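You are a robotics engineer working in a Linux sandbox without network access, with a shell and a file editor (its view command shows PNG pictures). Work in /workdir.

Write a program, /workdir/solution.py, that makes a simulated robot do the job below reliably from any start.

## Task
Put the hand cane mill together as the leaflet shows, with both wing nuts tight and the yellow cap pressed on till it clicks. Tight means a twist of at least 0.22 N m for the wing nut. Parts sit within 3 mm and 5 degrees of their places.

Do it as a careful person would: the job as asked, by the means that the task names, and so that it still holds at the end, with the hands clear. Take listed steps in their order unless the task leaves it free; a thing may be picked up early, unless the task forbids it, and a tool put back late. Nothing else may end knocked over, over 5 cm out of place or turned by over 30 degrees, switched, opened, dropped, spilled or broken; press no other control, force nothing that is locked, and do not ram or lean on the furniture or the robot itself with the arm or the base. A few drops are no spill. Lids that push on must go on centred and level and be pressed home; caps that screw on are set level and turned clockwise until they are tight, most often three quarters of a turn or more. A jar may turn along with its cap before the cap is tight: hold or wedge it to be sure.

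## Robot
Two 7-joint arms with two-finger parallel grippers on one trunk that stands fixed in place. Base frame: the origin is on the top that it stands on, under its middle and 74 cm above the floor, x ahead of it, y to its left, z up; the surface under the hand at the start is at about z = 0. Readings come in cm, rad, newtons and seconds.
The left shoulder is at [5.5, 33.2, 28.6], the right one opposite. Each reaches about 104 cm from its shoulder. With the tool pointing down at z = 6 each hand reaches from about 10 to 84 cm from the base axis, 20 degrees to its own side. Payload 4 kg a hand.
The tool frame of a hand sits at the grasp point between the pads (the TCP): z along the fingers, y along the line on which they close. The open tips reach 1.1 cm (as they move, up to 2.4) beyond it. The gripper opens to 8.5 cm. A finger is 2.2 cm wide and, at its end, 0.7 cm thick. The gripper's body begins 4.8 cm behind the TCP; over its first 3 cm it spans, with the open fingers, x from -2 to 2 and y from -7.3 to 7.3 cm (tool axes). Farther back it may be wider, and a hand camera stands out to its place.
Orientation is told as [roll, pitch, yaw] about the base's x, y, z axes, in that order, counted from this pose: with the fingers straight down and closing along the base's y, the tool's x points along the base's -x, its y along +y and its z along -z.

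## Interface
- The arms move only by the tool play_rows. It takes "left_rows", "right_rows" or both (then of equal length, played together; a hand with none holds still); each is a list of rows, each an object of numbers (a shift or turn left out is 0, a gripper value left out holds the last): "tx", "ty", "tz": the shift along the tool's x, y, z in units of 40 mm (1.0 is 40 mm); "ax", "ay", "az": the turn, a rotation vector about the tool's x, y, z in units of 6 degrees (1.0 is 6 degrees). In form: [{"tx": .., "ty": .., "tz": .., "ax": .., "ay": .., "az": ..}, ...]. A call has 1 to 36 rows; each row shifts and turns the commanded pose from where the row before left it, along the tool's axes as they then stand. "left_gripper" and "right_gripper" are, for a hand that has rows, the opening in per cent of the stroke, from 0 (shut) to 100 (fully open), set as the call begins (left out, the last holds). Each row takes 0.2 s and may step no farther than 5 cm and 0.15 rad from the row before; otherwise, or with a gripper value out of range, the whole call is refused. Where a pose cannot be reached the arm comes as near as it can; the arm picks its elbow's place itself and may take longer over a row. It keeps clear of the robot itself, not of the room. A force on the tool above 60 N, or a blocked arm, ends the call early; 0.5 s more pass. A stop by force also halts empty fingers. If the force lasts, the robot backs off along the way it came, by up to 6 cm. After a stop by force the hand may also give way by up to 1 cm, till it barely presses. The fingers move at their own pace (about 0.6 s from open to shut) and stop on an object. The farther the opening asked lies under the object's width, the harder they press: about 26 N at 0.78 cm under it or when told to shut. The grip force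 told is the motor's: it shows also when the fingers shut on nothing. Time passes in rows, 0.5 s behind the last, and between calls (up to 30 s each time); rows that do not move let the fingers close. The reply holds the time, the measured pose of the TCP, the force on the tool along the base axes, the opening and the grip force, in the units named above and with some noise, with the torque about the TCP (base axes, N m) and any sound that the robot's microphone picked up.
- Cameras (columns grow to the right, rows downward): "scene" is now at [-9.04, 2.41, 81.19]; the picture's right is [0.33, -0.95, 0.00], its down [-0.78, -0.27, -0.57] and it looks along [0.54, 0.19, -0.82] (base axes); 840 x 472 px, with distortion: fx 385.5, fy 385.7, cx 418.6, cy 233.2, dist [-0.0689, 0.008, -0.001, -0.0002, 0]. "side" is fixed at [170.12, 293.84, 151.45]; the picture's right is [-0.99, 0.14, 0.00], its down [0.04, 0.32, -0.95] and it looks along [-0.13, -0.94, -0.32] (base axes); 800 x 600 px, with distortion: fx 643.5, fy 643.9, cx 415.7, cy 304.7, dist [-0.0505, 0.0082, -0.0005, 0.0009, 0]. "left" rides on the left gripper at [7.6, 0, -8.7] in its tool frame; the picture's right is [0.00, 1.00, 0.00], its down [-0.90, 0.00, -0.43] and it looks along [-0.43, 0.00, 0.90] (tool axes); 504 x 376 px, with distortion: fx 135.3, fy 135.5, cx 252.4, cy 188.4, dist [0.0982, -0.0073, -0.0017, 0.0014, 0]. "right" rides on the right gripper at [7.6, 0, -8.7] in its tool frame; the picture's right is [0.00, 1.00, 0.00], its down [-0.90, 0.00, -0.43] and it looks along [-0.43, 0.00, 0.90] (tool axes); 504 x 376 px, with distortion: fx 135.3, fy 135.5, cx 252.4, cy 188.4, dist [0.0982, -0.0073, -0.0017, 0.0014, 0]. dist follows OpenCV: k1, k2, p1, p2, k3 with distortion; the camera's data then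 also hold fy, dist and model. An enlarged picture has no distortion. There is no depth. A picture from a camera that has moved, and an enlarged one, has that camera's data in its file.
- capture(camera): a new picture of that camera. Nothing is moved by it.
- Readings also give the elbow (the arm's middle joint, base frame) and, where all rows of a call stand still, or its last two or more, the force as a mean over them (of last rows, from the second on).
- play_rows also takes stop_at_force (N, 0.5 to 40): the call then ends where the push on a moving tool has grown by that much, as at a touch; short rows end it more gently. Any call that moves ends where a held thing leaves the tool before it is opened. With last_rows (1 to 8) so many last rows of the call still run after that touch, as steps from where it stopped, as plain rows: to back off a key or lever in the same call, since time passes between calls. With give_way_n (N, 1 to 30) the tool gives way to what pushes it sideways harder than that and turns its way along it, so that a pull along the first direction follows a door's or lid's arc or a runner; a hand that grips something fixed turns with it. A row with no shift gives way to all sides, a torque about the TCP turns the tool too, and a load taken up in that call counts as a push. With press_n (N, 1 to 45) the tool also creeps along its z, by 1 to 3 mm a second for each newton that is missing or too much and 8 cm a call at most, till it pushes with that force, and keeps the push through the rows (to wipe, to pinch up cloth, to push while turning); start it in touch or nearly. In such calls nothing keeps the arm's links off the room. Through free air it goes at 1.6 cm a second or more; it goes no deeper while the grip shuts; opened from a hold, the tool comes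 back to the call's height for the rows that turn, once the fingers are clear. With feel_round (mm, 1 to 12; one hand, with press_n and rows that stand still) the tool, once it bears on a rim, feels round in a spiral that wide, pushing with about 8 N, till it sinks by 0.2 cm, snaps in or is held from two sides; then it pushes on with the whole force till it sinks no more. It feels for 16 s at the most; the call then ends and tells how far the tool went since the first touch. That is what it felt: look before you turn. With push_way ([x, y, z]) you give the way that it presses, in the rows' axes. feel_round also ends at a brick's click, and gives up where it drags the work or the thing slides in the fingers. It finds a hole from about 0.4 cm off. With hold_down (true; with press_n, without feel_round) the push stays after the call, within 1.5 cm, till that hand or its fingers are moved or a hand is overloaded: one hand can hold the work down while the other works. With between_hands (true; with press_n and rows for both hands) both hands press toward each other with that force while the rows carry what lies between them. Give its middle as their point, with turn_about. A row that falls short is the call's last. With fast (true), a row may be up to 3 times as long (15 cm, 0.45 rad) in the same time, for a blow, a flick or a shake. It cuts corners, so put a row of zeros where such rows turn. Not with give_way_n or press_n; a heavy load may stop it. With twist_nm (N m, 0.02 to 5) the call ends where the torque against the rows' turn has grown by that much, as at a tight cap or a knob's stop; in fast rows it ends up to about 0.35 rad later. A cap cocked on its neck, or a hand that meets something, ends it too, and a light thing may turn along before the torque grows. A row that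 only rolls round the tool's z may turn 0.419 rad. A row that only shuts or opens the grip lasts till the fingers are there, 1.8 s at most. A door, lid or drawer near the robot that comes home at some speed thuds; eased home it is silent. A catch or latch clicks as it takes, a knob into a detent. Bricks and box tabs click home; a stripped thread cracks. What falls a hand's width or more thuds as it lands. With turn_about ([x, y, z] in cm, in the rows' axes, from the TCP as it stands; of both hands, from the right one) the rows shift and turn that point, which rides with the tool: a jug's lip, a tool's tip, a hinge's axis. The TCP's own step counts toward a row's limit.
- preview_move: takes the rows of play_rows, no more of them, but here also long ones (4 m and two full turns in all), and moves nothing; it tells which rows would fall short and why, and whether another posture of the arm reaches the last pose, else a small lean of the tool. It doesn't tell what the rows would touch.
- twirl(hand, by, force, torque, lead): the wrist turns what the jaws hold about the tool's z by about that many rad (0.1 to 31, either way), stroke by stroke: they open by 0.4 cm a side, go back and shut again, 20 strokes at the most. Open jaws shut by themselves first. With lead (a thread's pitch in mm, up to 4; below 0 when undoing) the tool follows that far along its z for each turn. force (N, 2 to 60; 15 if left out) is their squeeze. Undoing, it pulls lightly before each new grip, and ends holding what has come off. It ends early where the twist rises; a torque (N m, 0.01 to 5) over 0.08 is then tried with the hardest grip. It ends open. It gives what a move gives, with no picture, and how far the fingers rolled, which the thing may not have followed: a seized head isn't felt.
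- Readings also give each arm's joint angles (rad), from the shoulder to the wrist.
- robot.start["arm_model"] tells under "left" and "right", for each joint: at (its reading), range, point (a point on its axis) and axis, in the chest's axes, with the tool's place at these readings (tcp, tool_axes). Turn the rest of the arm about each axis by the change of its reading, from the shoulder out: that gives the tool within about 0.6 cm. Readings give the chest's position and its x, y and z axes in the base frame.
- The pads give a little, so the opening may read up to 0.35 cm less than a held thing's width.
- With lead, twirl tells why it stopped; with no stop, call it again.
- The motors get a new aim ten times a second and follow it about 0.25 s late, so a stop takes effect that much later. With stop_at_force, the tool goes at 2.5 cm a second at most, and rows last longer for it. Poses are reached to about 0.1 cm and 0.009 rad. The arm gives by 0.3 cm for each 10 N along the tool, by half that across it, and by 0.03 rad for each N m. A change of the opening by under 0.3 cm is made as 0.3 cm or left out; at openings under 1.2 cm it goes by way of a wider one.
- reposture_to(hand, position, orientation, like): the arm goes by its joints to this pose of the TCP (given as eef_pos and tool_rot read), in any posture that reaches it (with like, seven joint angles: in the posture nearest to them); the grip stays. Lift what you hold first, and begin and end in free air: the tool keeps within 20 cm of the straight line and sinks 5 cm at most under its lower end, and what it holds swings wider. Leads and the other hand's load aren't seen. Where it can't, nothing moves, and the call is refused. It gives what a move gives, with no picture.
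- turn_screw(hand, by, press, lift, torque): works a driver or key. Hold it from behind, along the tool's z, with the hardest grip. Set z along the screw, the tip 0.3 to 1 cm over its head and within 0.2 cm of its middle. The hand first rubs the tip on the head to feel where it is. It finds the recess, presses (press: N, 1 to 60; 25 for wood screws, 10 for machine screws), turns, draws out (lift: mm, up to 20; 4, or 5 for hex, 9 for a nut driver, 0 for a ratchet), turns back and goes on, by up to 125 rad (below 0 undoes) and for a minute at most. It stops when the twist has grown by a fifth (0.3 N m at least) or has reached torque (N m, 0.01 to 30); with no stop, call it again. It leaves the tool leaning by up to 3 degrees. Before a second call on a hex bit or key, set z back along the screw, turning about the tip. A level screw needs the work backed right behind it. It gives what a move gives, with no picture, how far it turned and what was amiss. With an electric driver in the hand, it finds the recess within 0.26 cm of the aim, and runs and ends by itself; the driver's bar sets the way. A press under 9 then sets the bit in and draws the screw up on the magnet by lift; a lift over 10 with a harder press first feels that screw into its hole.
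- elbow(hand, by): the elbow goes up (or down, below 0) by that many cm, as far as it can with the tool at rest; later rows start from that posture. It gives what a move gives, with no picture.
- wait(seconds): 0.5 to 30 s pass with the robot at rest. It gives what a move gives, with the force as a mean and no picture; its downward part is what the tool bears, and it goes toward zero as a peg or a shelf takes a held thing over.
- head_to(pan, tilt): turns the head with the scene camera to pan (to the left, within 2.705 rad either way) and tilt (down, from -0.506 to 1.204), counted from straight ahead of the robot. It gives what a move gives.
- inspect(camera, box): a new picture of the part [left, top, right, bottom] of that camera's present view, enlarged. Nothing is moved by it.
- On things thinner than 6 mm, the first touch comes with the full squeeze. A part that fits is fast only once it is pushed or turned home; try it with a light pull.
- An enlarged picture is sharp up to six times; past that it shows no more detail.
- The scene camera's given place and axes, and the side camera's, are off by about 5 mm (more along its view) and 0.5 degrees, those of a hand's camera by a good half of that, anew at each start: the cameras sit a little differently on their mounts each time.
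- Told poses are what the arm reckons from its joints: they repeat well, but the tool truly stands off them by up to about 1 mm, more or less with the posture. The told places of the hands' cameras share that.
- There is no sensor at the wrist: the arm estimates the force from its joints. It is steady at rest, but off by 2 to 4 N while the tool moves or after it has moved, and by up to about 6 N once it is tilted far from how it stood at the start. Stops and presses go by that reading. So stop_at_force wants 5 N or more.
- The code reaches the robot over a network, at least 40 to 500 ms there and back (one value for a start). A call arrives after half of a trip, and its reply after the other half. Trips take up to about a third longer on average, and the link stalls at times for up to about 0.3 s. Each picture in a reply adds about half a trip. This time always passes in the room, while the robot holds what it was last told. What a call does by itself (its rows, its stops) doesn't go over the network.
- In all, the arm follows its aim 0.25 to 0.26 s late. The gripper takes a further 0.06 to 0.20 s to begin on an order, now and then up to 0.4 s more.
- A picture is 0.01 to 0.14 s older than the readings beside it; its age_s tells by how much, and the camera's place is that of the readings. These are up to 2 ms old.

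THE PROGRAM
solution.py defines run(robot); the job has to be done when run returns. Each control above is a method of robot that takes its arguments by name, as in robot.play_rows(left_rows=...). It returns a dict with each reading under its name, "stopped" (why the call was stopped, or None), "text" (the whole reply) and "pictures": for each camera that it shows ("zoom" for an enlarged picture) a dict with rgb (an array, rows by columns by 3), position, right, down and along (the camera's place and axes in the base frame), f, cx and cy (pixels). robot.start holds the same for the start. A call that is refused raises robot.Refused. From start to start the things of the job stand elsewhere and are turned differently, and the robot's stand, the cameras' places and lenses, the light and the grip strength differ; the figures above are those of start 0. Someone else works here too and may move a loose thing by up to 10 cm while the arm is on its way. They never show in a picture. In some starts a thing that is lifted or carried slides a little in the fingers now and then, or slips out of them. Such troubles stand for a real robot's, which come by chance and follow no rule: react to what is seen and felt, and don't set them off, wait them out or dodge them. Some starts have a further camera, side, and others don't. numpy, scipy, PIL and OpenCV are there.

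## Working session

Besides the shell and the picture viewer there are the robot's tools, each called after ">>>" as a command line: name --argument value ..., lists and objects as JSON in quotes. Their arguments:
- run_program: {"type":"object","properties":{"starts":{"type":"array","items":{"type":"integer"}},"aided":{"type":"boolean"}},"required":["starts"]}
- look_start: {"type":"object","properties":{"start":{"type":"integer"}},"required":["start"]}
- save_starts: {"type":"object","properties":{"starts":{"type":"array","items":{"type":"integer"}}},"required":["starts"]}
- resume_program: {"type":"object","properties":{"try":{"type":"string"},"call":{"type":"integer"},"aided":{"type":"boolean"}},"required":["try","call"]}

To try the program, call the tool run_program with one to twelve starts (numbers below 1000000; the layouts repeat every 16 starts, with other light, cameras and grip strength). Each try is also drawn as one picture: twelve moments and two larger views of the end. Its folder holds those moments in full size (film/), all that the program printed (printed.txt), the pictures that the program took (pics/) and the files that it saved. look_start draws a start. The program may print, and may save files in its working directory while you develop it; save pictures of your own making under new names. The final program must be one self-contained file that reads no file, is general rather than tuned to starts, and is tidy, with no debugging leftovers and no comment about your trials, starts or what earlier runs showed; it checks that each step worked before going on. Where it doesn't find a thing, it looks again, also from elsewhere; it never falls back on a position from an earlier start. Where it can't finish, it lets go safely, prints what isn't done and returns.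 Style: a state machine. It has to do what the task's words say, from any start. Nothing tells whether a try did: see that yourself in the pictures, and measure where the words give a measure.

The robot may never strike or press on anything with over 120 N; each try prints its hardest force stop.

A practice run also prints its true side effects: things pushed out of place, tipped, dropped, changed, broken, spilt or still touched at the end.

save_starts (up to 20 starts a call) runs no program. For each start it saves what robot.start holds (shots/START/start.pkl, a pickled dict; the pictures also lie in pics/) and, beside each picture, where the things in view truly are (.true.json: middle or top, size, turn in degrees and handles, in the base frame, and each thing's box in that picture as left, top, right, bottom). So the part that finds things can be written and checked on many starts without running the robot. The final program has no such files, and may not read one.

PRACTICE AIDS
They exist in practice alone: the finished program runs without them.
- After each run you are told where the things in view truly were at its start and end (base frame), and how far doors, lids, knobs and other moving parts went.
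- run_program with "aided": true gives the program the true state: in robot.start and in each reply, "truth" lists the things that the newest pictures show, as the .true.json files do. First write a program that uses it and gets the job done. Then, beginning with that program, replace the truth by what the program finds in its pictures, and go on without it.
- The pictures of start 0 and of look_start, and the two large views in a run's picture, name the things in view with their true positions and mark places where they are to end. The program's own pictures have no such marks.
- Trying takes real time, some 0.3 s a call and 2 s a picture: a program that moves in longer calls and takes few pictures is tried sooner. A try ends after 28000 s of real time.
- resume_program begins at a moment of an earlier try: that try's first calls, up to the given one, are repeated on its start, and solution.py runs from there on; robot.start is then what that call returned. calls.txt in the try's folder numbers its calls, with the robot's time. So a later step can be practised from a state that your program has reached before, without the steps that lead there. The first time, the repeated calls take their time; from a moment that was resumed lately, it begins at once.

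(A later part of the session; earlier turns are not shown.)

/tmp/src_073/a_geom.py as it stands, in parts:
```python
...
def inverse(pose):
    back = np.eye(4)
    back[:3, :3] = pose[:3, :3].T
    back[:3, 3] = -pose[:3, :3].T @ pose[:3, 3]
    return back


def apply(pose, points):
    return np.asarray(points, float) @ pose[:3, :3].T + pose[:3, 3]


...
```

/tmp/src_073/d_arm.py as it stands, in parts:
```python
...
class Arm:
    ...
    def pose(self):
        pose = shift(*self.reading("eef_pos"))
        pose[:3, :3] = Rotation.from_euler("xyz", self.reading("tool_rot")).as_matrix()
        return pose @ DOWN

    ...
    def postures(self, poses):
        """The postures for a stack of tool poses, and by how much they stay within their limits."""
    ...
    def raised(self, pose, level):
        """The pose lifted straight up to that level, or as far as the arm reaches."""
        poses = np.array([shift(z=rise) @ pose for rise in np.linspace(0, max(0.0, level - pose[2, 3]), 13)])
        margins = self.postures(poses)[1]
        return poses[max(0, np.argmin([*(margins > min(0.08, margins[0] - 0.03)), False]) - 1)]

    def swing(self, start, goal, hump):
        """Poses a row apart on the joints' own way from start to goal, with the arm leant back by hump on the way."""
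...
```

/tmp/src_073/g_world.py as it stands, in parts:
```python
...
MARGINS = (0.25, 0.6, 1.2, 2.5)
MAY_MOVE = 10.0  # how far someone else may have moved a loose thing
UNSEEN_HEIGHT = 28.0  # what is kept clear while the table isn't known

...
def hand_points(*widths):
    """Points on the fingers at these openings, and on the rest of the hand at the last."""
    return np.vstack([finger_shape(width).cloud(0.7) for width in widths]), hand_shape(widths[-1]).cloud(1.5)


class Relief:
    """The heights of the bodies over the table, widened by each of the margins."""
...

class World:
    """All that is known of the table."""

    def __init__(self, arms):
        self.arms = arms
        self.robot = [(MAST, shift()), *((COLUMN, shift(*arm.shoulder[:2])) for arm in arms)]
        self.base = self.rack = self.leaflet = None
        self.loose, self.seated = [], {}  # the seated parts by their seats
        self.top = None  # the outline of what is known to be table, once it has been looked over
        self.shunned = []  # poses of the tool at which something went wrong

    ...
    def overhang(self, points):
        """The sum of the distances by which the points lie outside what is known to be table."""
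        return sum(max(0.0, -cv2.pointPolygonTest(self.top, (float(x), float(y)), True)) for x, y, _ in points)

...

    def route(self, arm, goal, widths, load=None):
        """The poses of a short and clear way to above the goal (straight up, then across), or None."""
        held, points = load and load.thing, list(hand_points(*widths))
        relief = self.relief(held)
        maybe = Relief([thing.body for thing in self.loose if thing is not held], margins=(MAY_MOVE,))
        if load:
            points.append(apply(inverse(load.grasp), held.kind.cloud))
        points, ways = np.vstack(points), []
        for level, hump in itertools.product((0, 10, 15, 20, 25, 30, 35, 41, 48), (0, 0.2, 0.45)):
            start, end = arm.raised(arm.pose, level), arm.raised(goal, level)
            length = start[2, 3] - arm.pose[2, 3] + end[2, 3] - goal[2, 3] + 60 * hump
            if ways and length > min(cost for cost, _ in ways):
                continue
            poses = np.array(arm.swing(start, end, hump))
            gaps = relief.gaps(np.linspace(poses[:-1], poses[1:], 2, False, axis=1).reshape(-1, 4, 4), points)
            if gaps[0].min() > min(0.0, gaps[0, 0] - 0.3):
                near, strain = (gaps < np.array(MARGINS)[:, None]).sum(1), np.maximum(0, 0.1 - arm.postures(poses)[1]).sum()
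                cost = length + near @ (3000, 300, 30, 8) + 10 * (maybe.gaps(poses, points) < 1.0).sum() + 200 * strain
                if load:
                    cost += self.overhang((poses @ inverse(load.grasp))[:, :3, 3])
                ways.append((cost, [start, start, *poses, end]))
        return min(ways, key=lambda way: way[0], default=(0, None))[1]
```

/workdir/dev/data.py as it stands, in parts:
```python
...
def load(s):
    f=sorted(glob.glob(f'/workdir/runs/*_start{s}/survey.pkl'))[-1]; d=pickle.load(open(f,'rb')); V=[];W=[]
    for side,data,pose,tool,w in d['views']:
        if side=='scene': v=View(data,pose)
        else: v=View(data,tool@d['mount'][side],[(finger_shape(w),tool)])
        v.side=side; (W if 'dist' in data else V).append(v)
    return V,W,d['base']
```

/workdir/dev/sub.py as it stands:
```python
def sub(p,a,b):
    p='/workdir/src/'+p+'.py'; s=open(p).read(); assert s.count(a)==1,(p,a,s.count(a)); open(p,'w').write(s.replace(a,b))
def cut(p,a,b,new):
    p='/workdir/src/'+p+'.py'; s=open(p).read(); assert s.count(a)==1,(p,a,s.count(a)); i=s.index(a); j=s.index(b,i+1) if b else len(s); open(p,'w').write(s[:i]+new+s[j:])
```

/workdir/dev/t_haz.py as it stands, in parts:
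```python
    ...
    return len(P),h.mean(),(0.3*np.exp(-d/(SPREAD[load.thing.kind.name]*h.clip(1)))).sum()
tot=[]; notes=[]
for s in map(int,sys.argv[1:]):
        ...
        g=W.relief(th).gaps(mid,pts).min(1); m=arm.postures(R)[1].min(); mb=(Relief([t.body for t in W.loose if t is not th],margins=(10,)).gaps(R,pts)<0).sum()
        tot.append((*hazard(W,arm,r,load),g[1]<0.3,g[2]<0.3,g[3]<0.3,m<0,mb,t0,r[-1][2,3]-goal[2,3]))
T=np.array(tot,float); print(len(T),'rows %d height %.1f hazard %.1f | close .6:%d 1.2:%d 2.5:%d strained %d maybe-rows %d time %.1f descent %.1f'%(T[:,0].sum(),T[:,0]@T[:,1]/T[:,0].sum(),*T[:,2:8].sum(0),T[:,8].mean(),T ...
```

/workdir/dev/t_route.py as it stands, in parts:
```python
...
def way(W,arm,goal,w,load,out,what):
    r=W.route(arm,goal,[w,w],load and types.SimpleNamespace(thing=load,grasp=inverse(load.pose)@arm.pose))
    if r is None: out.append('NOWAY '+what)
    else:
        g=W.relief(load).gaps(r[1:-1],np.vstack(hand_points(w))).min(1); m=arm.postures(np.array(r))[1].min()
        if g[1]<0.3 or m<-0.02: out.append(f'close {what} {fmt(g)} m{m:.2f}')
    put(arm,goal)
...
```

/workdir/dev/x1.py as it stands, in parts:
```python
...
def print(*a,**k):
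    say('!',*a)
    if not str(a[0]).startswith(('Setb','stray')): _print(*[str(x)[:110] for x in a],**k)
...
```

```bash
cd /workdir; python3 - <<'E'
exec(open('/workdir/dev/sub.py').read())
s=open('src/g_world.py').read()
i=s.index('    def route(self')
s=s[:i]+'''    def route(self, arm, goal, widths, load=None):
        """The poses of a short and clear way to above the goal, or None. It leads straight up and then across.
        A load is kept over the table, and as low as what stands there allows."""
        held, points = load and load.thing, list(hand_points(*widths))
        relief = self.relief(held)
        maybe = Relief([thing.body for thing in self.loose if thing is not held], margins=(MAY_MOVE,))
        if load:
            points.append(apply(inverse(load.grasp), held.kind.cloud))
        points, ways = np.vstack(points), []
        for level, hump, low in itertools.product(LEVELS, HUMPS, (True, False) if load else (False,)):
            start, end = arm.raised(arm.pose, level), arm.raised(goal, level)
            if low and level or ways and start[2, 3] - arm.pose[2, 3] + end[2, 3] - goal[2, 3] + 60 * hump > min(cost for cost, _ in ways):
                continue
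            poses = np.array(arm.swing(start, end, hump))
            if low:
                poses = skimming(poses, np.minimum(relief.gaps(poses, points)[-1] - 2.7, maybe.gaps(poses, points)[0] - 1.2))
            gaps = relief.gaps(np.linspace(poses[:-1], poses[1:], 2, False, axis=1).reshape(-1, 4, 4), points)
            if gaps[0].min() > min(0.0, gaps[0, 0] - 0.3):
                near, strain = (gaps < np.array(MARGINS)[:, None]).sum(1), np.maximum(0, 0.1 - arm.postures(poses)[1]).sum()
                cost = poses[0, 2, 3] - arm.pose[2, 3] + poses[-1, 2, 3] - goal[2, 3] + 60 * hump
                cost += near @ (3000, 300, 30, 8) + 10 * (maybe.gaps(poses, points) < 1.0).sum() + 200 * strain
                if load:
                    places = (poses @ inverse(load.grasp))[:, :3, 3]
                    cost += self.overhang(places) + 0.1 * places[:, 2].sum()
                ways.append((cost, [poses[0], poses[0], *poses, poses[-1]]))
        return min(ways, key=lambda way: way[0], default=(0, None))[1]
'''
s=s.replace('''

class World:''','''

def skimming(poses, spare):
    """The poses with the height that each has to spare taken off, as far as the slope to the others allows."""
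    order, lowered = np.arange(len(poses)), poses.copy()
    floors = poses[:, 2, 3] - np.where(order % order[-1], spare, np.minimum(spare, 0))
    lowered[:, 2, 3] = (floors - CLIMB * np.maximum(0, np.abs(order - order[:, None]) - 1)).max(1)
    return lowered


class World:''')
s=s.replace('''UNSEEN_HEIGHT =''','''LEVELS, HUMPS = (0, 10, 15, 20, 25, 30, 35, 41, 48), (0, 0.2, 0.45)  # the heights of a way, and how far the arm leans back on it
CLIMB = 4.0  # how much a way may rise or sink from one pose to the next
UNSEEN_HEIGHT =''')
open('src/g_world.py','w').write(s)
E
cat > /tmp/hz.sh <<'E'
cd /workdir; python3 dev/t_haz.py 0 1 2 3 4 5 6 7 > /tmp/c0.txt 2>&1 & python3 dev/t_haz.py 8 9 10 11 12 13 14 15 > /tmp/c1.txt 2>&1; wait; cat /tmp/c0.txt /tmp/c1.txt
E
bash /tmp/hz.sh
```

```text
179 rows 4115 height 12.4 hazard 175.8 | close .6:0 1.2:0 2.5:7 strained 0 maybe-rows 0 time 0.2 descent 3.8 []
183 rows 3932 height 11.8 hazard 140.2 | close .6:0 1.2:0 2.5:3 strained 0 maybe-rows 0 time 0.1 descent 3.6 []
```

```bash
cd /workdir; cat >> dev/t_haz.py <<'E'
if os.environ.get('BY'):
    for k in sorted(set(K)):
        m=np.array([x==k for x in K]); print('  ',k,m.sum(),'rows %.0f h %.1f haz %.1f'%(T[m,0].mean(),T[m,1].mean(),T[m,2].sum()))
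E
sed -i 's/^tot=\[\]; notes=\[\]/tot=[]; notes=[]; K=[]; exec(os.environ.get("SET",""))/; s/^        tot.append((\*hazard/        K.append((th.kind.name,rest is None,len(seated)>7)); tot.append((*hazard/' dev/t_haz.py
A="0 1 2 3 4 5 6 7 8 9 10 11 12 13 14 15"; BY=1 python3 dev/t_haz.py $A > /tmp/c0.txt & (SET="CLIMB=6.0" python3 dev/t_haz.py $A; SET="MAY_MOVE=4.0" python3 dev/t_haz.py $A) > /tmp/c1.txt; wait; cat /tmp/c0.txt /tmp/c1.txt
```

```text
362 rows 8047 height 12.1 hazard 316.0 | close .6:0 1.2:0 2.5:10 strained 0 maybe-rows 0 time 0.1 descent 3.7 []
   ('bush', False, True) 4 rows 26 h 8.9 haz 3.7
   ('bush', True, False) 48 rows 21 h 11.7 haz 63.8
   ('bush', True, True) 48 rows 23 h 14.5 haz 63.8
   ('cane guide', True, False) 16 rows 21 h 7.5 haz 4.5
   ('cap', False, True) 5 rows 22 h 8.8 haz 2.6
   ('cap', True, True) 16 rows 25 h 13.5 haz 23.2
   ('crank', True, True) 16 rows 24 h 14.5 haz 8.3
   ('gear', False, False) 1 rows 12 h 7.5 haz 0.1
   ('gear', False, True) 1 rows 37 h 23.9 haz 0.8
   ('gear', True, True) 48 rows 23 h 15.5 haz 12.2
   ('long roller', False, False) 1 rows 26 h 5.8 haz 0.3
   ('long roller', True, False) 16 rows 16 h 11.7 haz 16.2
   ('plate', True, False) 16 rows 22 h 16.6 haz 0.0
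   ('short roller', False, False) 11 rows 27 h 5.1 haz 0.6
   ('short roller', True, False) 32 rows 20 h 14.4 haz 53.2
   ('wing nut', False, False) 1 rows 11 h 7.4 haz 0.1
   ('wing nut', False, True) 50 rows 25 h 6.8 haz 44.8
   ('wing nut', True, True) 32 rows 20 h 10.8 haz 17.8
362 rows 8136 height 11.9 hazard 309.7 | close .6:0 1.2:0 2.5:10 strained 0 maybe-rows 0 time 0.1 descent 3.6 []
362 rows 8028 height 11.6 hazard 289.2 | close .6:0 1.2:0 2.5:10 strained 0 maybe-rows 556 time 0.1 descent 3.2 []
```

```bash
cd /workdir; cat src/g_world.py; diff -r src /tmp/src_073 | head -150; wc -l src/* solution.py
```

```text
from f_find import *  # DEV


# ----------------------------------------------------------------------------------------------
# What stands on the table, and the ways over it
# ----------------------------------------------------------------------------------------------
COLUMN = Shape().lathe([(5.0, 0), (5.0, 60)], 16, False)  # the foot and upper link of an arm
MAST = Shape().lathe([(7.0, 0), (7.0, 60)], 16, False)
MARGINS = (0.25, 0.6, 1.2, 2.5)
MAY_MOVE = 10.0  # how far someone else may have moved a loose thing
LEVELS, HUMPS = (0, 10, 15, 20, 25, 30, 35, 41, 48), (0, 0.2, 0.45)  # the heights of a way, and how far the arm leans back on it
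CLIMB = 4.0  # how much a way may rise or sink from one pose to the next
UNSEEN_HEIGHT = 28.0  # what is kept clear while the table isn't known


@functools.lru_cache(64)
def hand_points(*widths):
    """Points on the fingers at these openings, and on the rest of the hand at the last."""
    return np.vstack([finger_shape(width).cloud(0.7) for width in widths]), hand_shape(widths[-1]).cloud(1.5)


class Relief:
    """The heights of the bodies over the table, widened by each of the margins."""
    CELL, CORNER, SIZE = 0.2, np.array([-40.0, -100.0]), (800, 1050)

    def __init__(self, bodies, floor=0.0, margins=MARGINS):
        solids = [apply(pose, corners) for shape, pose in bodies for corners in shape.corners]
        self.heights = np.full((len(margins), *self.SIZE), floor, np.float32)
        for corners in sorted(solids, key=lambda corners: corners[:, 2].max()):
            top = max(floor, float(corners[:, 2].max()))
            outline = cv2.convexHull(np.round((corners[:, 1::-1] - self.CORNER[::-1]) / self.CELL * 8).astype(np.int32))
            for heights, margin in zip(self.heights, margins):
                cv2.fillConvexPoly(heights, outline, top, shift=3)
                cv2.polylines(heights, [outline], True, top, math.ceil(2 * margin / self.CELL - 0.01), shift=3)

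    def clearances(self, poses, points):
        """For each margin, pose and point, how high the point stays over the heights."""
        placed = np.asarray(poses, np.float32)[:, :3] @ np.c_[points, np.ones(len(points))].T.astype(np.float32)
        x, y = (np.clip((placed[:, k] - self.CORNER[k]) / self.CELL + 0.5, 0, self.SIZE[k] - 1).astype(int) for k in (0, 1))
        return placed[:, 2] - self.heights[:, x, y]

    def gaps(self, poses, points):
        """For each margin and pose, the least of the points' clearances."""
        return np.hstack([self.clearances(poses[start:start + 200], points).min(2) for start in range(0, len(poses), 200)])

    def crowding(self, poses, *widths):
        """What it costs to lower the hand to each pose: more the closer it comes to anything, infinite where it touches."""
        fingers, hand = (self.gaps(poses, points) for points in hand_points(*widths))
        costs = (fingers[1] < 0.1) + 0.3 * (fingers[2] < 0.1) + (hand[2] < 1.0) + 0.3 * (hand[3] < 2.0)
        return np.where((fingers[0] < 0.1) | (hand[1] < 0.4), np.inf, costs)

    def free_spots(self, outline, count=20):
        """The places within the outline that have the most room round them."""
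        within = np.zeros(self.SIZE, np.uint8)
        cv2.fillConvexPoly(within, ((outline - self.CORNER) / self.CELL)[:, ::-1].astype(np.int32), 1)
        free, inside = (cv2.distanceTransform(mask, cv2.DIST_L2, 5) * self.CELL for mask in (np.uint8(self.heights[0] == 0), within))
        room, spots = np.minimum(free, 2 * inside - 2.0), []
        while len(spots) < count and room.max() > 4.0:
            cell = np.unravel_index(room.argmax(), room.shape)
            spots.append(self.CORNER + np.array(cell) * self.CELL)
            cv2.circle(room, (int(cell[1]), int(cell[0])), round(11 / self.CELL), 0, -1)
        return spots


def skimming(poses, spare):
    """The poses with the height that each has to spare taken off, as far as the slope to the others allows."""
    order, lowered = np.arange(len(poses)), poses.copy()
    floors = poses[:, 2, 3] - np.where(order % order[-1], spare, np.minimum(spare, 0))
    lowered[:, 2, 3] = (floors - CLIMB * np.maximum(0, np.abs(order - order[:, None]) - 1)).max(1)
    return lowered


class World:
    """All that is known of the table."""

    def __init__(self, arms):
        self.arms = arms
        self.robot = [(MAST, shift()), *((COLUMN, shift(*arm.shoulder[:2])) for arm in arms)]
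        self.base = self.rack = self.leaflet = None
        self.loose, self.seated = [], {}  # the seated parts by their seats
        self.top = None  # the outline of what is known to be table, once it has been looked over
        self.shunned = []  # poses of the tool at which something went wrong

    @property
    def things(self):
        return [thing for thing in (self.base, self.rack, self.leaflet, *self.loose, *self.seated.values()) if thing]

    def missing(self):
        """The kinds of the things that have not been found, one entry for each."""
        return [kind for kind in (RACK, *PARTS) for _ in range(kind.count - sum(thing.kind is kind for thing in self.things))]

    def note_top(self):
        feet = np.vstack([apply(self.base.pose, rectangle(25, 20, 0)), *(thing.corners for thing in self.things)])
        self.top = cv2.convexHull(feet[feet[:, 2] < 1.0, :2].astype(np.float32))[:, 0]

    def overhang(self, points):
        """The sum of the distances by which the points lie outside what is known to be table."""
        return sum(max(0.0, -cv2.pointPolygonTest(self.top, (float(x), float(y)), True)) for x, y, _ in points)

    def sort_rollers(self):
        """Lets the loose roller that looks the longest count as the long one."""
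        rollers = sorted((thing for thing in self.loose if thing.kind in ROLLERS), key=lambda roller: -roller.longness)
        seated = [thing.kind for thing in self.seated.values()]
        kinds = [kind for kind in ROLLERS for _ in range(kind.count - seated.count(kind))]
        for roller, kind in zip(rollers, kinds[-len(rollers):] if rollers and rollers[0].longness < 0 else kinds):
            roller.kind = kind

    def forget(self, thing):
        self.loose = [other for other in self.loose if other is not thing]
        self.seated = {seat: other for seat, other in self.seated.items() if other is not thing}
        self.rack = None if thing is self.rack else self.rack

    def unsecured(self):
        """The seated parts that a knock could unseat: those with nothing over them, till the plate is on."""
        seated = list(self.seated.values())
        if any(thing.kind is PLATE for thing in seated):
            return []
        return [thing for thing in seated if not any(np.linalg.norm((other.middle - thing.middle)[:2]) < 1
                                                     and other.middle[2] > thing.middle[2] for other in seated)]

    def bodies(self, without=None):
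        return [*self.robot, *(thing.body for thing in self.things if thing is not without)]

    def mill(self):
        """The base with what is seated on it, as one shape in the base's frame."""
        shape = Shape().add(BASE.shape, np.eye(4))
        for thing in self.seated.values():
            shape.add(thing.kind.shape, inverse(self.base.pose) @ thing.pose)
        return shape

    def relief(self, without=None):
        return Relief(self.bodies(without), UNSEEN_HEIGHT if self.top is None else 0.0)

    def route(self, arm, goal, widths, load=None):
        """The poses of a short and clear way to above the goal, or None. It leads straight up and then across.
        A load is kept over the table, and as low as what stands there allows."""
        held, points = load and load.thing, list(hand_points(*widths))
        relief = self.relief(held)
        maybe = Relief([thing.body for thing in self.loose if thing is not held], margins=(MAY_MOVE,))
        if load:
            points.append(apply(inverse(load.grasp), held.kind.cloud))
        points, ways = np.vstack(points), []
        for level, hump, low in itertools.product(LEVELS, HUMPS, (True, False) if load else (False,)):
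            start, end = arm.raised(arm.pose, level), arm.raised(goal, level)
            if low and level or ways and start[2, 3] - arm.pose[2, 3] + end[2, 3] - goal[2, 3] + 60 * hump > min(cost for cost, _ in ways):
                continue
            poses = np.array(arm.swing(start, end, hump))
            if low:
                poses = skimming(poses, np.minimum(relief.gaps(poses, points)[-1] - 2.7, maybe.gaps(poses, points)[0] - 1.2))
            gaps = relief.gaps(np.linspace(poses[:-1], poses[1:], 2, False, axis=1).reshape(-1, 4, 4), points)
            if gaps[0].min() > min(0.0, gaps[0, 0] - 0.3):
                near, strain = (gaps < np.array(MARGINS)[:, None]).sum(1), np.maximum(0, 0.1 - arm.postures(poses)[1]).sum()
                cost = poses[0, 2, 3] - arm.pose[2, 3] + poses[-1, 2, 3] - goal[2, 3] + 60 * hump
                cost += near @ (3000, 300, 30, 8) + 10 * (maybe.gaps(poses, points) < 1.0).sum() + 200 * strain
                if load:
                    places = (poses @ inverse(load.grasp))[:, :3, 3]
                    cost += self.overhang(places) + 0.1 * places[:, 2].sum()
                ways.append((cost, [poses[0], poses[0], *poses, poses[-1]]))
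        return min(ways, key=lambda way: way[0], default=(0, None))[1]
diff -r src/g_world.py /tmp/src_073/g_world.py
11,12d10
< LEVELS, HUMPS = (0, 10, 15, 20, 25, 30, 35, 41, 48), (0, 0.2, 0.45)  # the heights of a way, and how far the arm leans back on it
< CLIMB = 4.0  # how much a way may rise or sink from one pose to the next
65,72d62
< def skimming(poses, spare):
<     """The poses with the height that each has to spare taken off, as far as the slope to the others allows."""
<     order, lowered = np.arange(len(poses)), poses.copy()
<     floors = poses[:, 2, 3] - np.where(order % order[-1], spare, np.minimum(spare, 0))
<     lowered[:, 2, 3] = (floors - CLIMB * np.maximum(0, np.abs(order - order[:, None]) - 1)).max(1)
<     return lowered
< 
< 
135,136c125
<         """The poses of a short and clear way to above the goal, or None. It leads straight up and then across.
<         A load is kept over the table, and as low as what stands there allows."""
---
>         """The poses of a short and clear way to above the goal (straight up, then across), or None."""
143c132
<         for level, hump, low in itertools.product(LEVELS, HUMPS, (True, False) if load else (False,)):
---
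>         for level, hump in itertools.product((0, 10, 15, 20, 25, 30, 35, 41, 48), (0, 0.2, 0.45)):
145c134,135
<             if low and level or ways and start[2, 3] - arm.pose[2, 3] + end[2, 3] - goal[2, 3] + 60 * hump > min(cost for cost, _ in ways):
---
>             length = start[2, 3] - arm.pose[2, 3] + end[2, 3] - goal[2, 3] + 60 * hump
>             if ways and length > min(cost for cost, _ in ways):
148,149d137
<             if low:
<                 poses = skimming(poses, np.minimum(relief.gaps(poses, points)[-1] - 2.7, maybe.gaps(poses, points)[0] - 1.2))
153,154c141
<                 cost = poses[0, 2, 3] - arm.pose[2, 3] + poses[-1, 2, 3] - goal[2, 3] + 60 * hump
<                 cost += near @ (3000, 300, 30, 8) + 10 * (maybe.gaps(poses, points) < 1.0).sum() + 200 * strain
---
>                 cost = length + near @ (3000, 300, 30, 8) + 10 * (maybe.gaps(poses, points) < 1.0).sum() + 200 * strain
156,158c143,144
<                     places = (poses @ inverse(load.grasp))[:, :3, 3]
<                     cost += self.overhang(places) + 0.1 * places[:, 2].sum()
<                 ways.append((cost, [poses[0], poses[0], *poses, poses[-1]]))
---
>                     cost += self.overhang((poses @ inverse(load.grasp))[:, :3, 3])
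>                 ways.append((cost, [start, start, *poses, end]))
   167 src/a_geom.py
   212 src/b_vision.py
   149 src/c_shapes.py
   229 src/d_arm.py
   140 src/e_kinds.py
   183 src/f_find.py
   159 src/g_world.py
   171 src/h_plan.py
   219 src/i_rig.py
    44 src/j_seats.py
   334 src/k_skills.py
   208 src/l_job.py
  2160 solution.py
  4375 total
```

```bash
cd /workdir; cat src/i_rig.py src/j_seats.py
```

```text
from h_plan import *  # DEV


# ----------------------------------------------------------------------------------------------
# Moving about, and looking over the table
# ----------------------------------------------------------------------------------------------
LOOKING_HEIGHT, LOOKING_WIDTH = 38.0, 4.0
BUMP = 14.0  # N, at which the hand stops on its way down
SHOWS, PLAIN = 0.45, 0.62  # the share of a thing's edges that must show for it to be there, and to leave no doubt
CALIBRATED = 0.75  # the share of the fingers' edges that must fit for a camera's mount to count as known
WORK_AREA = Shape().box((-68, 68), (-34, 36), (0, 12), False)  # about the base
TILES = [(x, y, 0) for x in (46, 23, 0, -23, -46) for y in (-11, 13)]  # in the base's frame


class Setback(Exception):
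    """A step did not go as it should."""


class Bumped(Setback):
    """An arm has met something on a way that should have been clear."""


def cut_short(arm, why):
    return (Setback if "left the tool" in why else Bumped)(f"the {arm.side} arm was {why}")


class Rig:
    """Both arms in their world. Only one works at a time, the other waits out of its way."""

    def __init__(self, robot):
        self.link = Link(robot)
        self.arms = [Arm(self.link, "left"), Arm(self.link, "right")]
        self.world = World(self.arms)

    def travel(self, arm, goal, opening=None, load=None):
        for other in self.arms:
            if other is not arm and not other.parked:
                self.park(other)
        arm.parked = False
        self.go(arm, goal, opening, load)

    def park(self, arm):
        self.go(arm, arm.over(1.0 if arm.sign > 0 else -0.8, 30, 46), LOOKING_WIDTH)
        arm.parked = True

    def go(self, arm, goal, opening, load=None):
        """Brings the hand to the goal. An arm that has twisted itself is put right when its hand is empty, or if it strays."""
        for again in (False, True):
            if again or arm.twisted and not load:
                log(self, "twisted", None, None, arm.side, arm.reading("joint angles"), arm.pose[:3, 3])  # DEV
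                self.cross(arm, arm.upright_toward(goal), opening, load)
                arm.untwist()
                log(self, "untwisted", None, None, arm.reading("joint angles"), arm.pose[:3, 3])  # DEV
            if self.cross(arm, goal, opening, load) and (again or load or not arm.twisted):
                arm.lift_elbow()
                if stopped := arm.follow([goal] * 3, stop_at_force=BUMP):
                    raise cut_short(arm, stopped)
                if not arm.strays_from(goal):
                    return
            print("strayed", (inverse(goal) @ arm.pose)[:3, 3], rotvec(inverse(goal) @ arm.pose), arm.reading("joint angles"), arm.postures(goal)[0])  # DEV
        raise Setback(f"the {arm.side} arm did not get there")

    def cross(self, arm, goal, opening, load):
        """Brings the hand up and across to above the goal. Tells whether it got there."""
        widths = [round(width, 1) for width in sorted([arm.width, arm.width if opening is None else opening])]
        way = self.world.route(arm, goal, widths, load)
        if way is None:
            raise Setback(f"the {arm.side} arm has no clear way")
        if stopped := arm.follow(way, opening=opening):
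            raise cut_short(arm, stopped)
        return not arm.strays_from(way[-1])

    def viewpoint(self, point, slant, taken=()):
        """The arm and pose from which the point shows at that angle from the vertical, apart from the taken eyes."""
        relief, options = self.world.relief(), []
        for arm in self.arms:
            poses = np.array([arm.over(azimuth, out, LOOKING_HEIGHT) for azimuth in np.arange(-1.7, 1.75, 0.1) for out in range(24, 62, 3)])
            eyes = (poses @ MOUNT)[:, :3, 3]
            sights = unit(point - eyes)
            ahead = np.einsum("nij,ni->nj", poses[:, :3, :3], sights)
            costs = 10 * np.abs(np.arccos(-sights[:, 2]) - slant) + 0.2 * reach_costs(arm, poses, 0) + 0.3 * arm.parked
            costs += 10 * (np.abs(ahead[:, 0]) > 0.33) + 0.005 * np.linalg.norm(poses[:, :3, 3] - arm.pose[:3, 3], axis=1)
            costs += 3 * relief.crowding(poses, LOOKING_WIDTH) + sum(3.0 * (np.linalg.norm(eyes - eye, axis=1) < 14) for eye in taken)
            options += [(cost, arm, pose) for cost, pose in zip(costs, poses) if np.isfinite(cost)]
        options.sort(key=lambda option: option[0])
        bodies = [*self.world.robot, *(thing.body for thing in self.world.things if np.linalg.norm((thing.middle - point)[:2]) > 2)]
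        for _, arm, pose in options[:60]:
            eye = apply(pose, MOUNT[:3, 3])
            if not any(shape.hides(apply(inverse(place), eye), apply(inverse(place), [point]))[0] for shape, place in bodies):
                return arm, pose
        return options[0][1:]

    def hover(self, arm, pose):
        """Brings the empty hand to a pose high over the table, and calibrates its camera there if need be."""
        self.travel(arm, pose, LOOKING_WIDTH)
        if arm.mount_support < CALIBRATED:
            arm.calibrate()

    def look_from(self, arm, pose, points):
        self.hover(arm, pose)
        return arm.look(points)

    def find_base(self):
        """Looks for the mill's base with the head, in several ways if need be."""
        for pan in (None, 0.0, 0.7, -0.7):
            if pan is not None:
                self.link.call("head_to", pan=pan, tilt=1.0)
            data = self.link.call("capture", camera="scene")["pictures"]["scene"]
            view = View(data, camera_pose(data))
            red, green, blue = np.moveaxis(view.smooth + 4, 2, 0)
            fill = cv2.GaussianBlur(((green > 1.25 * red) & (green > 1.05 * blue)).astype(np.float32), (0, 0), 18)
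            place = shift(*view.on_level(np.unravel_index(fill.argmax(), fill.shape)[::-1], 2.5)[:2])
            poses = [fit([view], BASE.shape, pose, FLAT * 1.5, (5, 3, 2))
                     for _, pose in search(view, BASE.shape, [place @ pose for pose in BASE.turns(0, PI / 36)], 9, keep=6)]
            support, pose = max(((edge_support([view], BASE.shape, pose), pose) for pose in poses), key=lambda result: result[0])
            log(self, "base", None, None, support)  # DEV
            if support > 0.3:
                self.world.base = Thing(BASE, pose)
                return view
        raise Setback("the mill's base is not to be seen")

    def find_leaflet(self, wide, views):
        """The leaflet stands behind the base on the spout's side and faces the work."""
        base = self.world.base.pose
        poses = [base @ shift(38, 25) @ turn(z=PI / 2 + angle) for angle in np.radians(np.arange(-40, 41, 3))]
        poses = [fit(wide + views, LEAFLET.shape, pose, FLAT * 1.5, (10, 6, 3))
                 for view in wide for _, pose in search(view, LEAFLET.shape, poses, 18, keep=4)]
        self.world.leaflet = Thing(LEAFLET, max(poses, key=lambda pose: edge_support(wide + views, LEAFLET.shape, pose)))
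        for arm in self.arms:
            arm.fence = apply(self.world.leaflet.pose, LEAFLET_TOP)

    def scan(self, points):
        """Pictures of the table round the points from above, in an order that spares ways."""
        stops = [(*self.viewpoint(point, 0.0), point) for point in points]
        stops.sort(key=lambda stop: (stop[0].parked, -stop[0].sign, -stop[0].sign * stop[0].postures(stop[1])[0][0]))
        return [self.look_from(arm, pose, point + ring(19, 0, 8)) for arm, pose, point in stops]

    def survey(self):
        """Finds the base, the leaflet, the rack and as many of the parts as show from above, and readies both cameras."""
        world = self.world
        for arm in self.arms:
            self.park(arm)
        wide = [self.find_base()]
        tiles = apply(world.base.pose, TILES)
        views = self.scan(tiles[:4])
        wide.append(min(self.arms, key=lambda arm: arm.parked).look())
        views += self.scan(tiles[4:])
        world.base.pose = fit(views, *world.base.body, FLAT * 1.5, (14, 8, 4, 3))
        self.find_leaflet(wide, views)
        self.recognise(views, world.missing())
        for arm, out in itertools.product(self.arms, (35, 45)):
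            if arm.mount_support < CALIBRATED:
                self.hover(arm, arm.over(-0.6 * arm.sign, out, LOOKING_HEIGHT))
        log(self, "survey", None, None, len(views), len(world.loose), [kind.name for kind in world.missing()], [round(a.mount_support, 2) for a in self.arms])  # DEV

    def seek(self, points, slants):
        """Looks for the missing parts round each of the points, from each of the angles to the vertical."""
        for slant, point in itertools.product(slants, points):
            if not self.world.missing():
                break
            point = point * (1, 1, 0)
            self.recognise([self.look_from(*self.viewpoint(point, slant), point + ring(17, 0, 8))], self.world.missing())
            log(self, "seek", None, None, slant, point, [kind.name for kind in self.world.missing()])  # DEV

    def looks_at(self, things, point):
        """Pictures of the things from several sides, each taken when it is asked for."""
        eyes = []
        for slant in (0.45, 0.6, 0.2):
            view = self.look_from(*self.viewpoint(point, slant, eyes), around(np.vstack([thing.corners for thing in things]), 2.5))
            eyes.append(view.eye)
            yield view

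    def review(self, things, point):
        """Forgets those of the things round the point that no longer show where they were. Tells whether there were any."""
        unseen, absent = list(things), []
        for view in self.looks_at(things, point) if things else ():
            for thing in list(unseen):
                screens = self.world.bodies(thing)
                hits = edge_hits([view], thing.kind.shape, closest_fit(view, thing, [thing.pose], 0.5, screens, 1).pose, screens)
                log(self, "review", view, [thing.body], thing.kind.name, len(hits), float(hits.mean()) if len(hits) else 0)  # DEV
                if len(hits) > 20:
                    unseen.remove(thing) if hits.mean() > SHOWS else absent.append(thing)
            if not unseen:
                break
        gone = [thing for thing in unseen if thing in absent]
        for thing in gone:
            self.world.forget(thing)
        return bool(gone)

    def recognise(self, views, wanted):
        """Notes the wanted things that the views show, after a second look at the doubtful ones from the side."""
        world = self.world
        known = world.things
        screens = [*world.robot, world.leaflet.body, *(thing.body for thing in world.seated.values())]
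        kinds, pool = list(dict.fromkeys(wanted)), []
        for view in views:
            view.screens += screens
            prepare(view, (WORK_AREA, world.base.pose))
        for view in views:
            pool += candidates(view, views, kinds, known + pool)
        for thing in choose(views, pool, wanted, known):
            others = rivals(thing, pool)
            if thing.score < SURE or any(differ(thing, other) for other in others):
                size = max(5.0, thing.kind.radius + 2)
                view = self.look_from(*self.viewpoint(thing.middle, 0.6), around(thing.middle, size))
                view.screens += screens
                views.append(prepare(view, (WORK_AREA, world.base.pose)))
                near = [refit(views, other) for other in pool if overlap(thing, other)]
                apart = [other for other in pool if other not in near]
                pool += candidates(view, views, [kind for kind in kinds if kind.colour == thing.kind.colour], known + apart)
        for thing in choose(views, pool, wanted, known):
            if thing.kind is RACK:
                world.rack = thing
            else:
                world.loose.append(thing)
            if thing.kind in ROLLERS:
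                thing.longness = longness(showing(views, thing), thing)
        world.sort_rollers()
        snapshot((world.things, views, pool), f"{self.link.n:03d}_views.pkl")  # DEV
from i_rig import *  # DEV


# ----------------------------------------------------------------------------------------------
# The parts' places on the mill, in the leaflet's order
# ----------------------------------------------------------------------------------------------
class Seat:
    """A part's place in the base's frame. gates: the heights over it at which the part meets a hole or a pin.
    sweep: the angles through which the hand turns it there. upright: how much it matters that the tool
    stands upright. yaws: the ways in which the part may be turned. key: the height at which it meets a
    hexagon. landing: the height at which it comes to rest before it is screwed or pressed home.
    berth: how far beside the place it is brought down, to keep off its neighbours."""

    def __init__(self, kind, place, gates, sweep=(0.0,), upright=1.5, yaws=(0.0,), key=0.0, landing=0.0, berth=(0, 0, 0)):
        self.kind, self.at, self.gates = kind, shift(*place), gates
        self.sweep, self.upright, self.yaws, self.key = sweep, upright, yaws, key
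        self.landing, self.berth = landing, berth
        self.rise = gates[0] + 3.0

    def poses(self, world):
        return [world.base.pose @ self.at @ turn(z=yaw) for yaw in self.yaws]


BORES = (0.0, -PITCH, PITCH)
ROLLER_FOOT, PLATE_TOP = BOSS_TOP + FLANGE - STUB, POST_TOP + PLATE_THICKNESS
GEAR_FOOT = PLATE_TOP + FLANGE
SHORT_TOP, LONG_TOP, SPIGOT_TOP = ROLLER_FOOT + SHORT_HEX, ROLLER_FOOT + LONG_HEX, ROLLER_FOOT + 18.8
CRANK_FOOT, CAP_BORE = GEAR_FOOT + GEAR_HEIGHT, 1.05
WIGGLE = (-0.55, 0.0, 0.55)
MESHING = np.radians((6, 18, 30, 42, 54))  # the turns at which a tooth meets a gap of the middle gear
SEATS = [
    *(Seat(BUSH, (x, 0, BOSS_TOP - NECK), (NECK,)) for x in BORES),
    Seat(GUIDE, (*POCKET, POCKET_FLOOR), (BOSS_TOP - POCKET_FLOOR,)),
    *(Seat(SHORT if x else LONG, (x, 0, ROLLER_FOOT), (STUB,), berth=(0.16 * x, 1.5, 0)) for x in BORES),
    Seat(PLATE, (0, 0, POST_TOP), (SPIGOT_TOP - POST_TOP, STUD_TOP - POST_TOP)),
    *(Seat(BUSH, (x, 0, PLATE_TOP - NECK), ((SHORT_TOP if x else SPIGOT_TOP) - PLATE_TOP + NECK, NECK)) for x in BORES),
    *(Seat(NUT, (x, 0, PLATE_TOP), (STUD_TOP - PLATE_TOP,), np.linspace(0, -4, 9), 1000, np.arange(6) * PI / 6, landing=0.7)
      for x in (-POST, POST)),
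    Seat(GEAR, (0, 0, GEAR_FOOT), (SPIGOT_TOP - GEAR_FOOT,), WIGGLE, key=LONG_TOP - GEAR_FOOT),
    *(Seat(GEAR, (x, 0, GEAR_FOOT), (SHORT_TOP - GEAR_FOOT,), WIGGLE, yaws=MESHING, key=SHORT_TOP - GEAR_FOOT) for x in BORES[1:]),
    Seat(CRANK, (0, 0, CRANK_FOOT), (SPIGOT_TOP - CRANK_FOOT,), WIGGLE, key=LONG_TOP - CRANK_FOOT),
    Seat(CAP, (0, 0, SPIGOT_TOP - CAP_BORE), (CAP_BORE,), upright=1000, landing=0.2),
]
IN_RACK = Seat(SHORT, (0, 0, RACK_TOP - STUB), (STUB,))  # where a roller that lay is stood up
```

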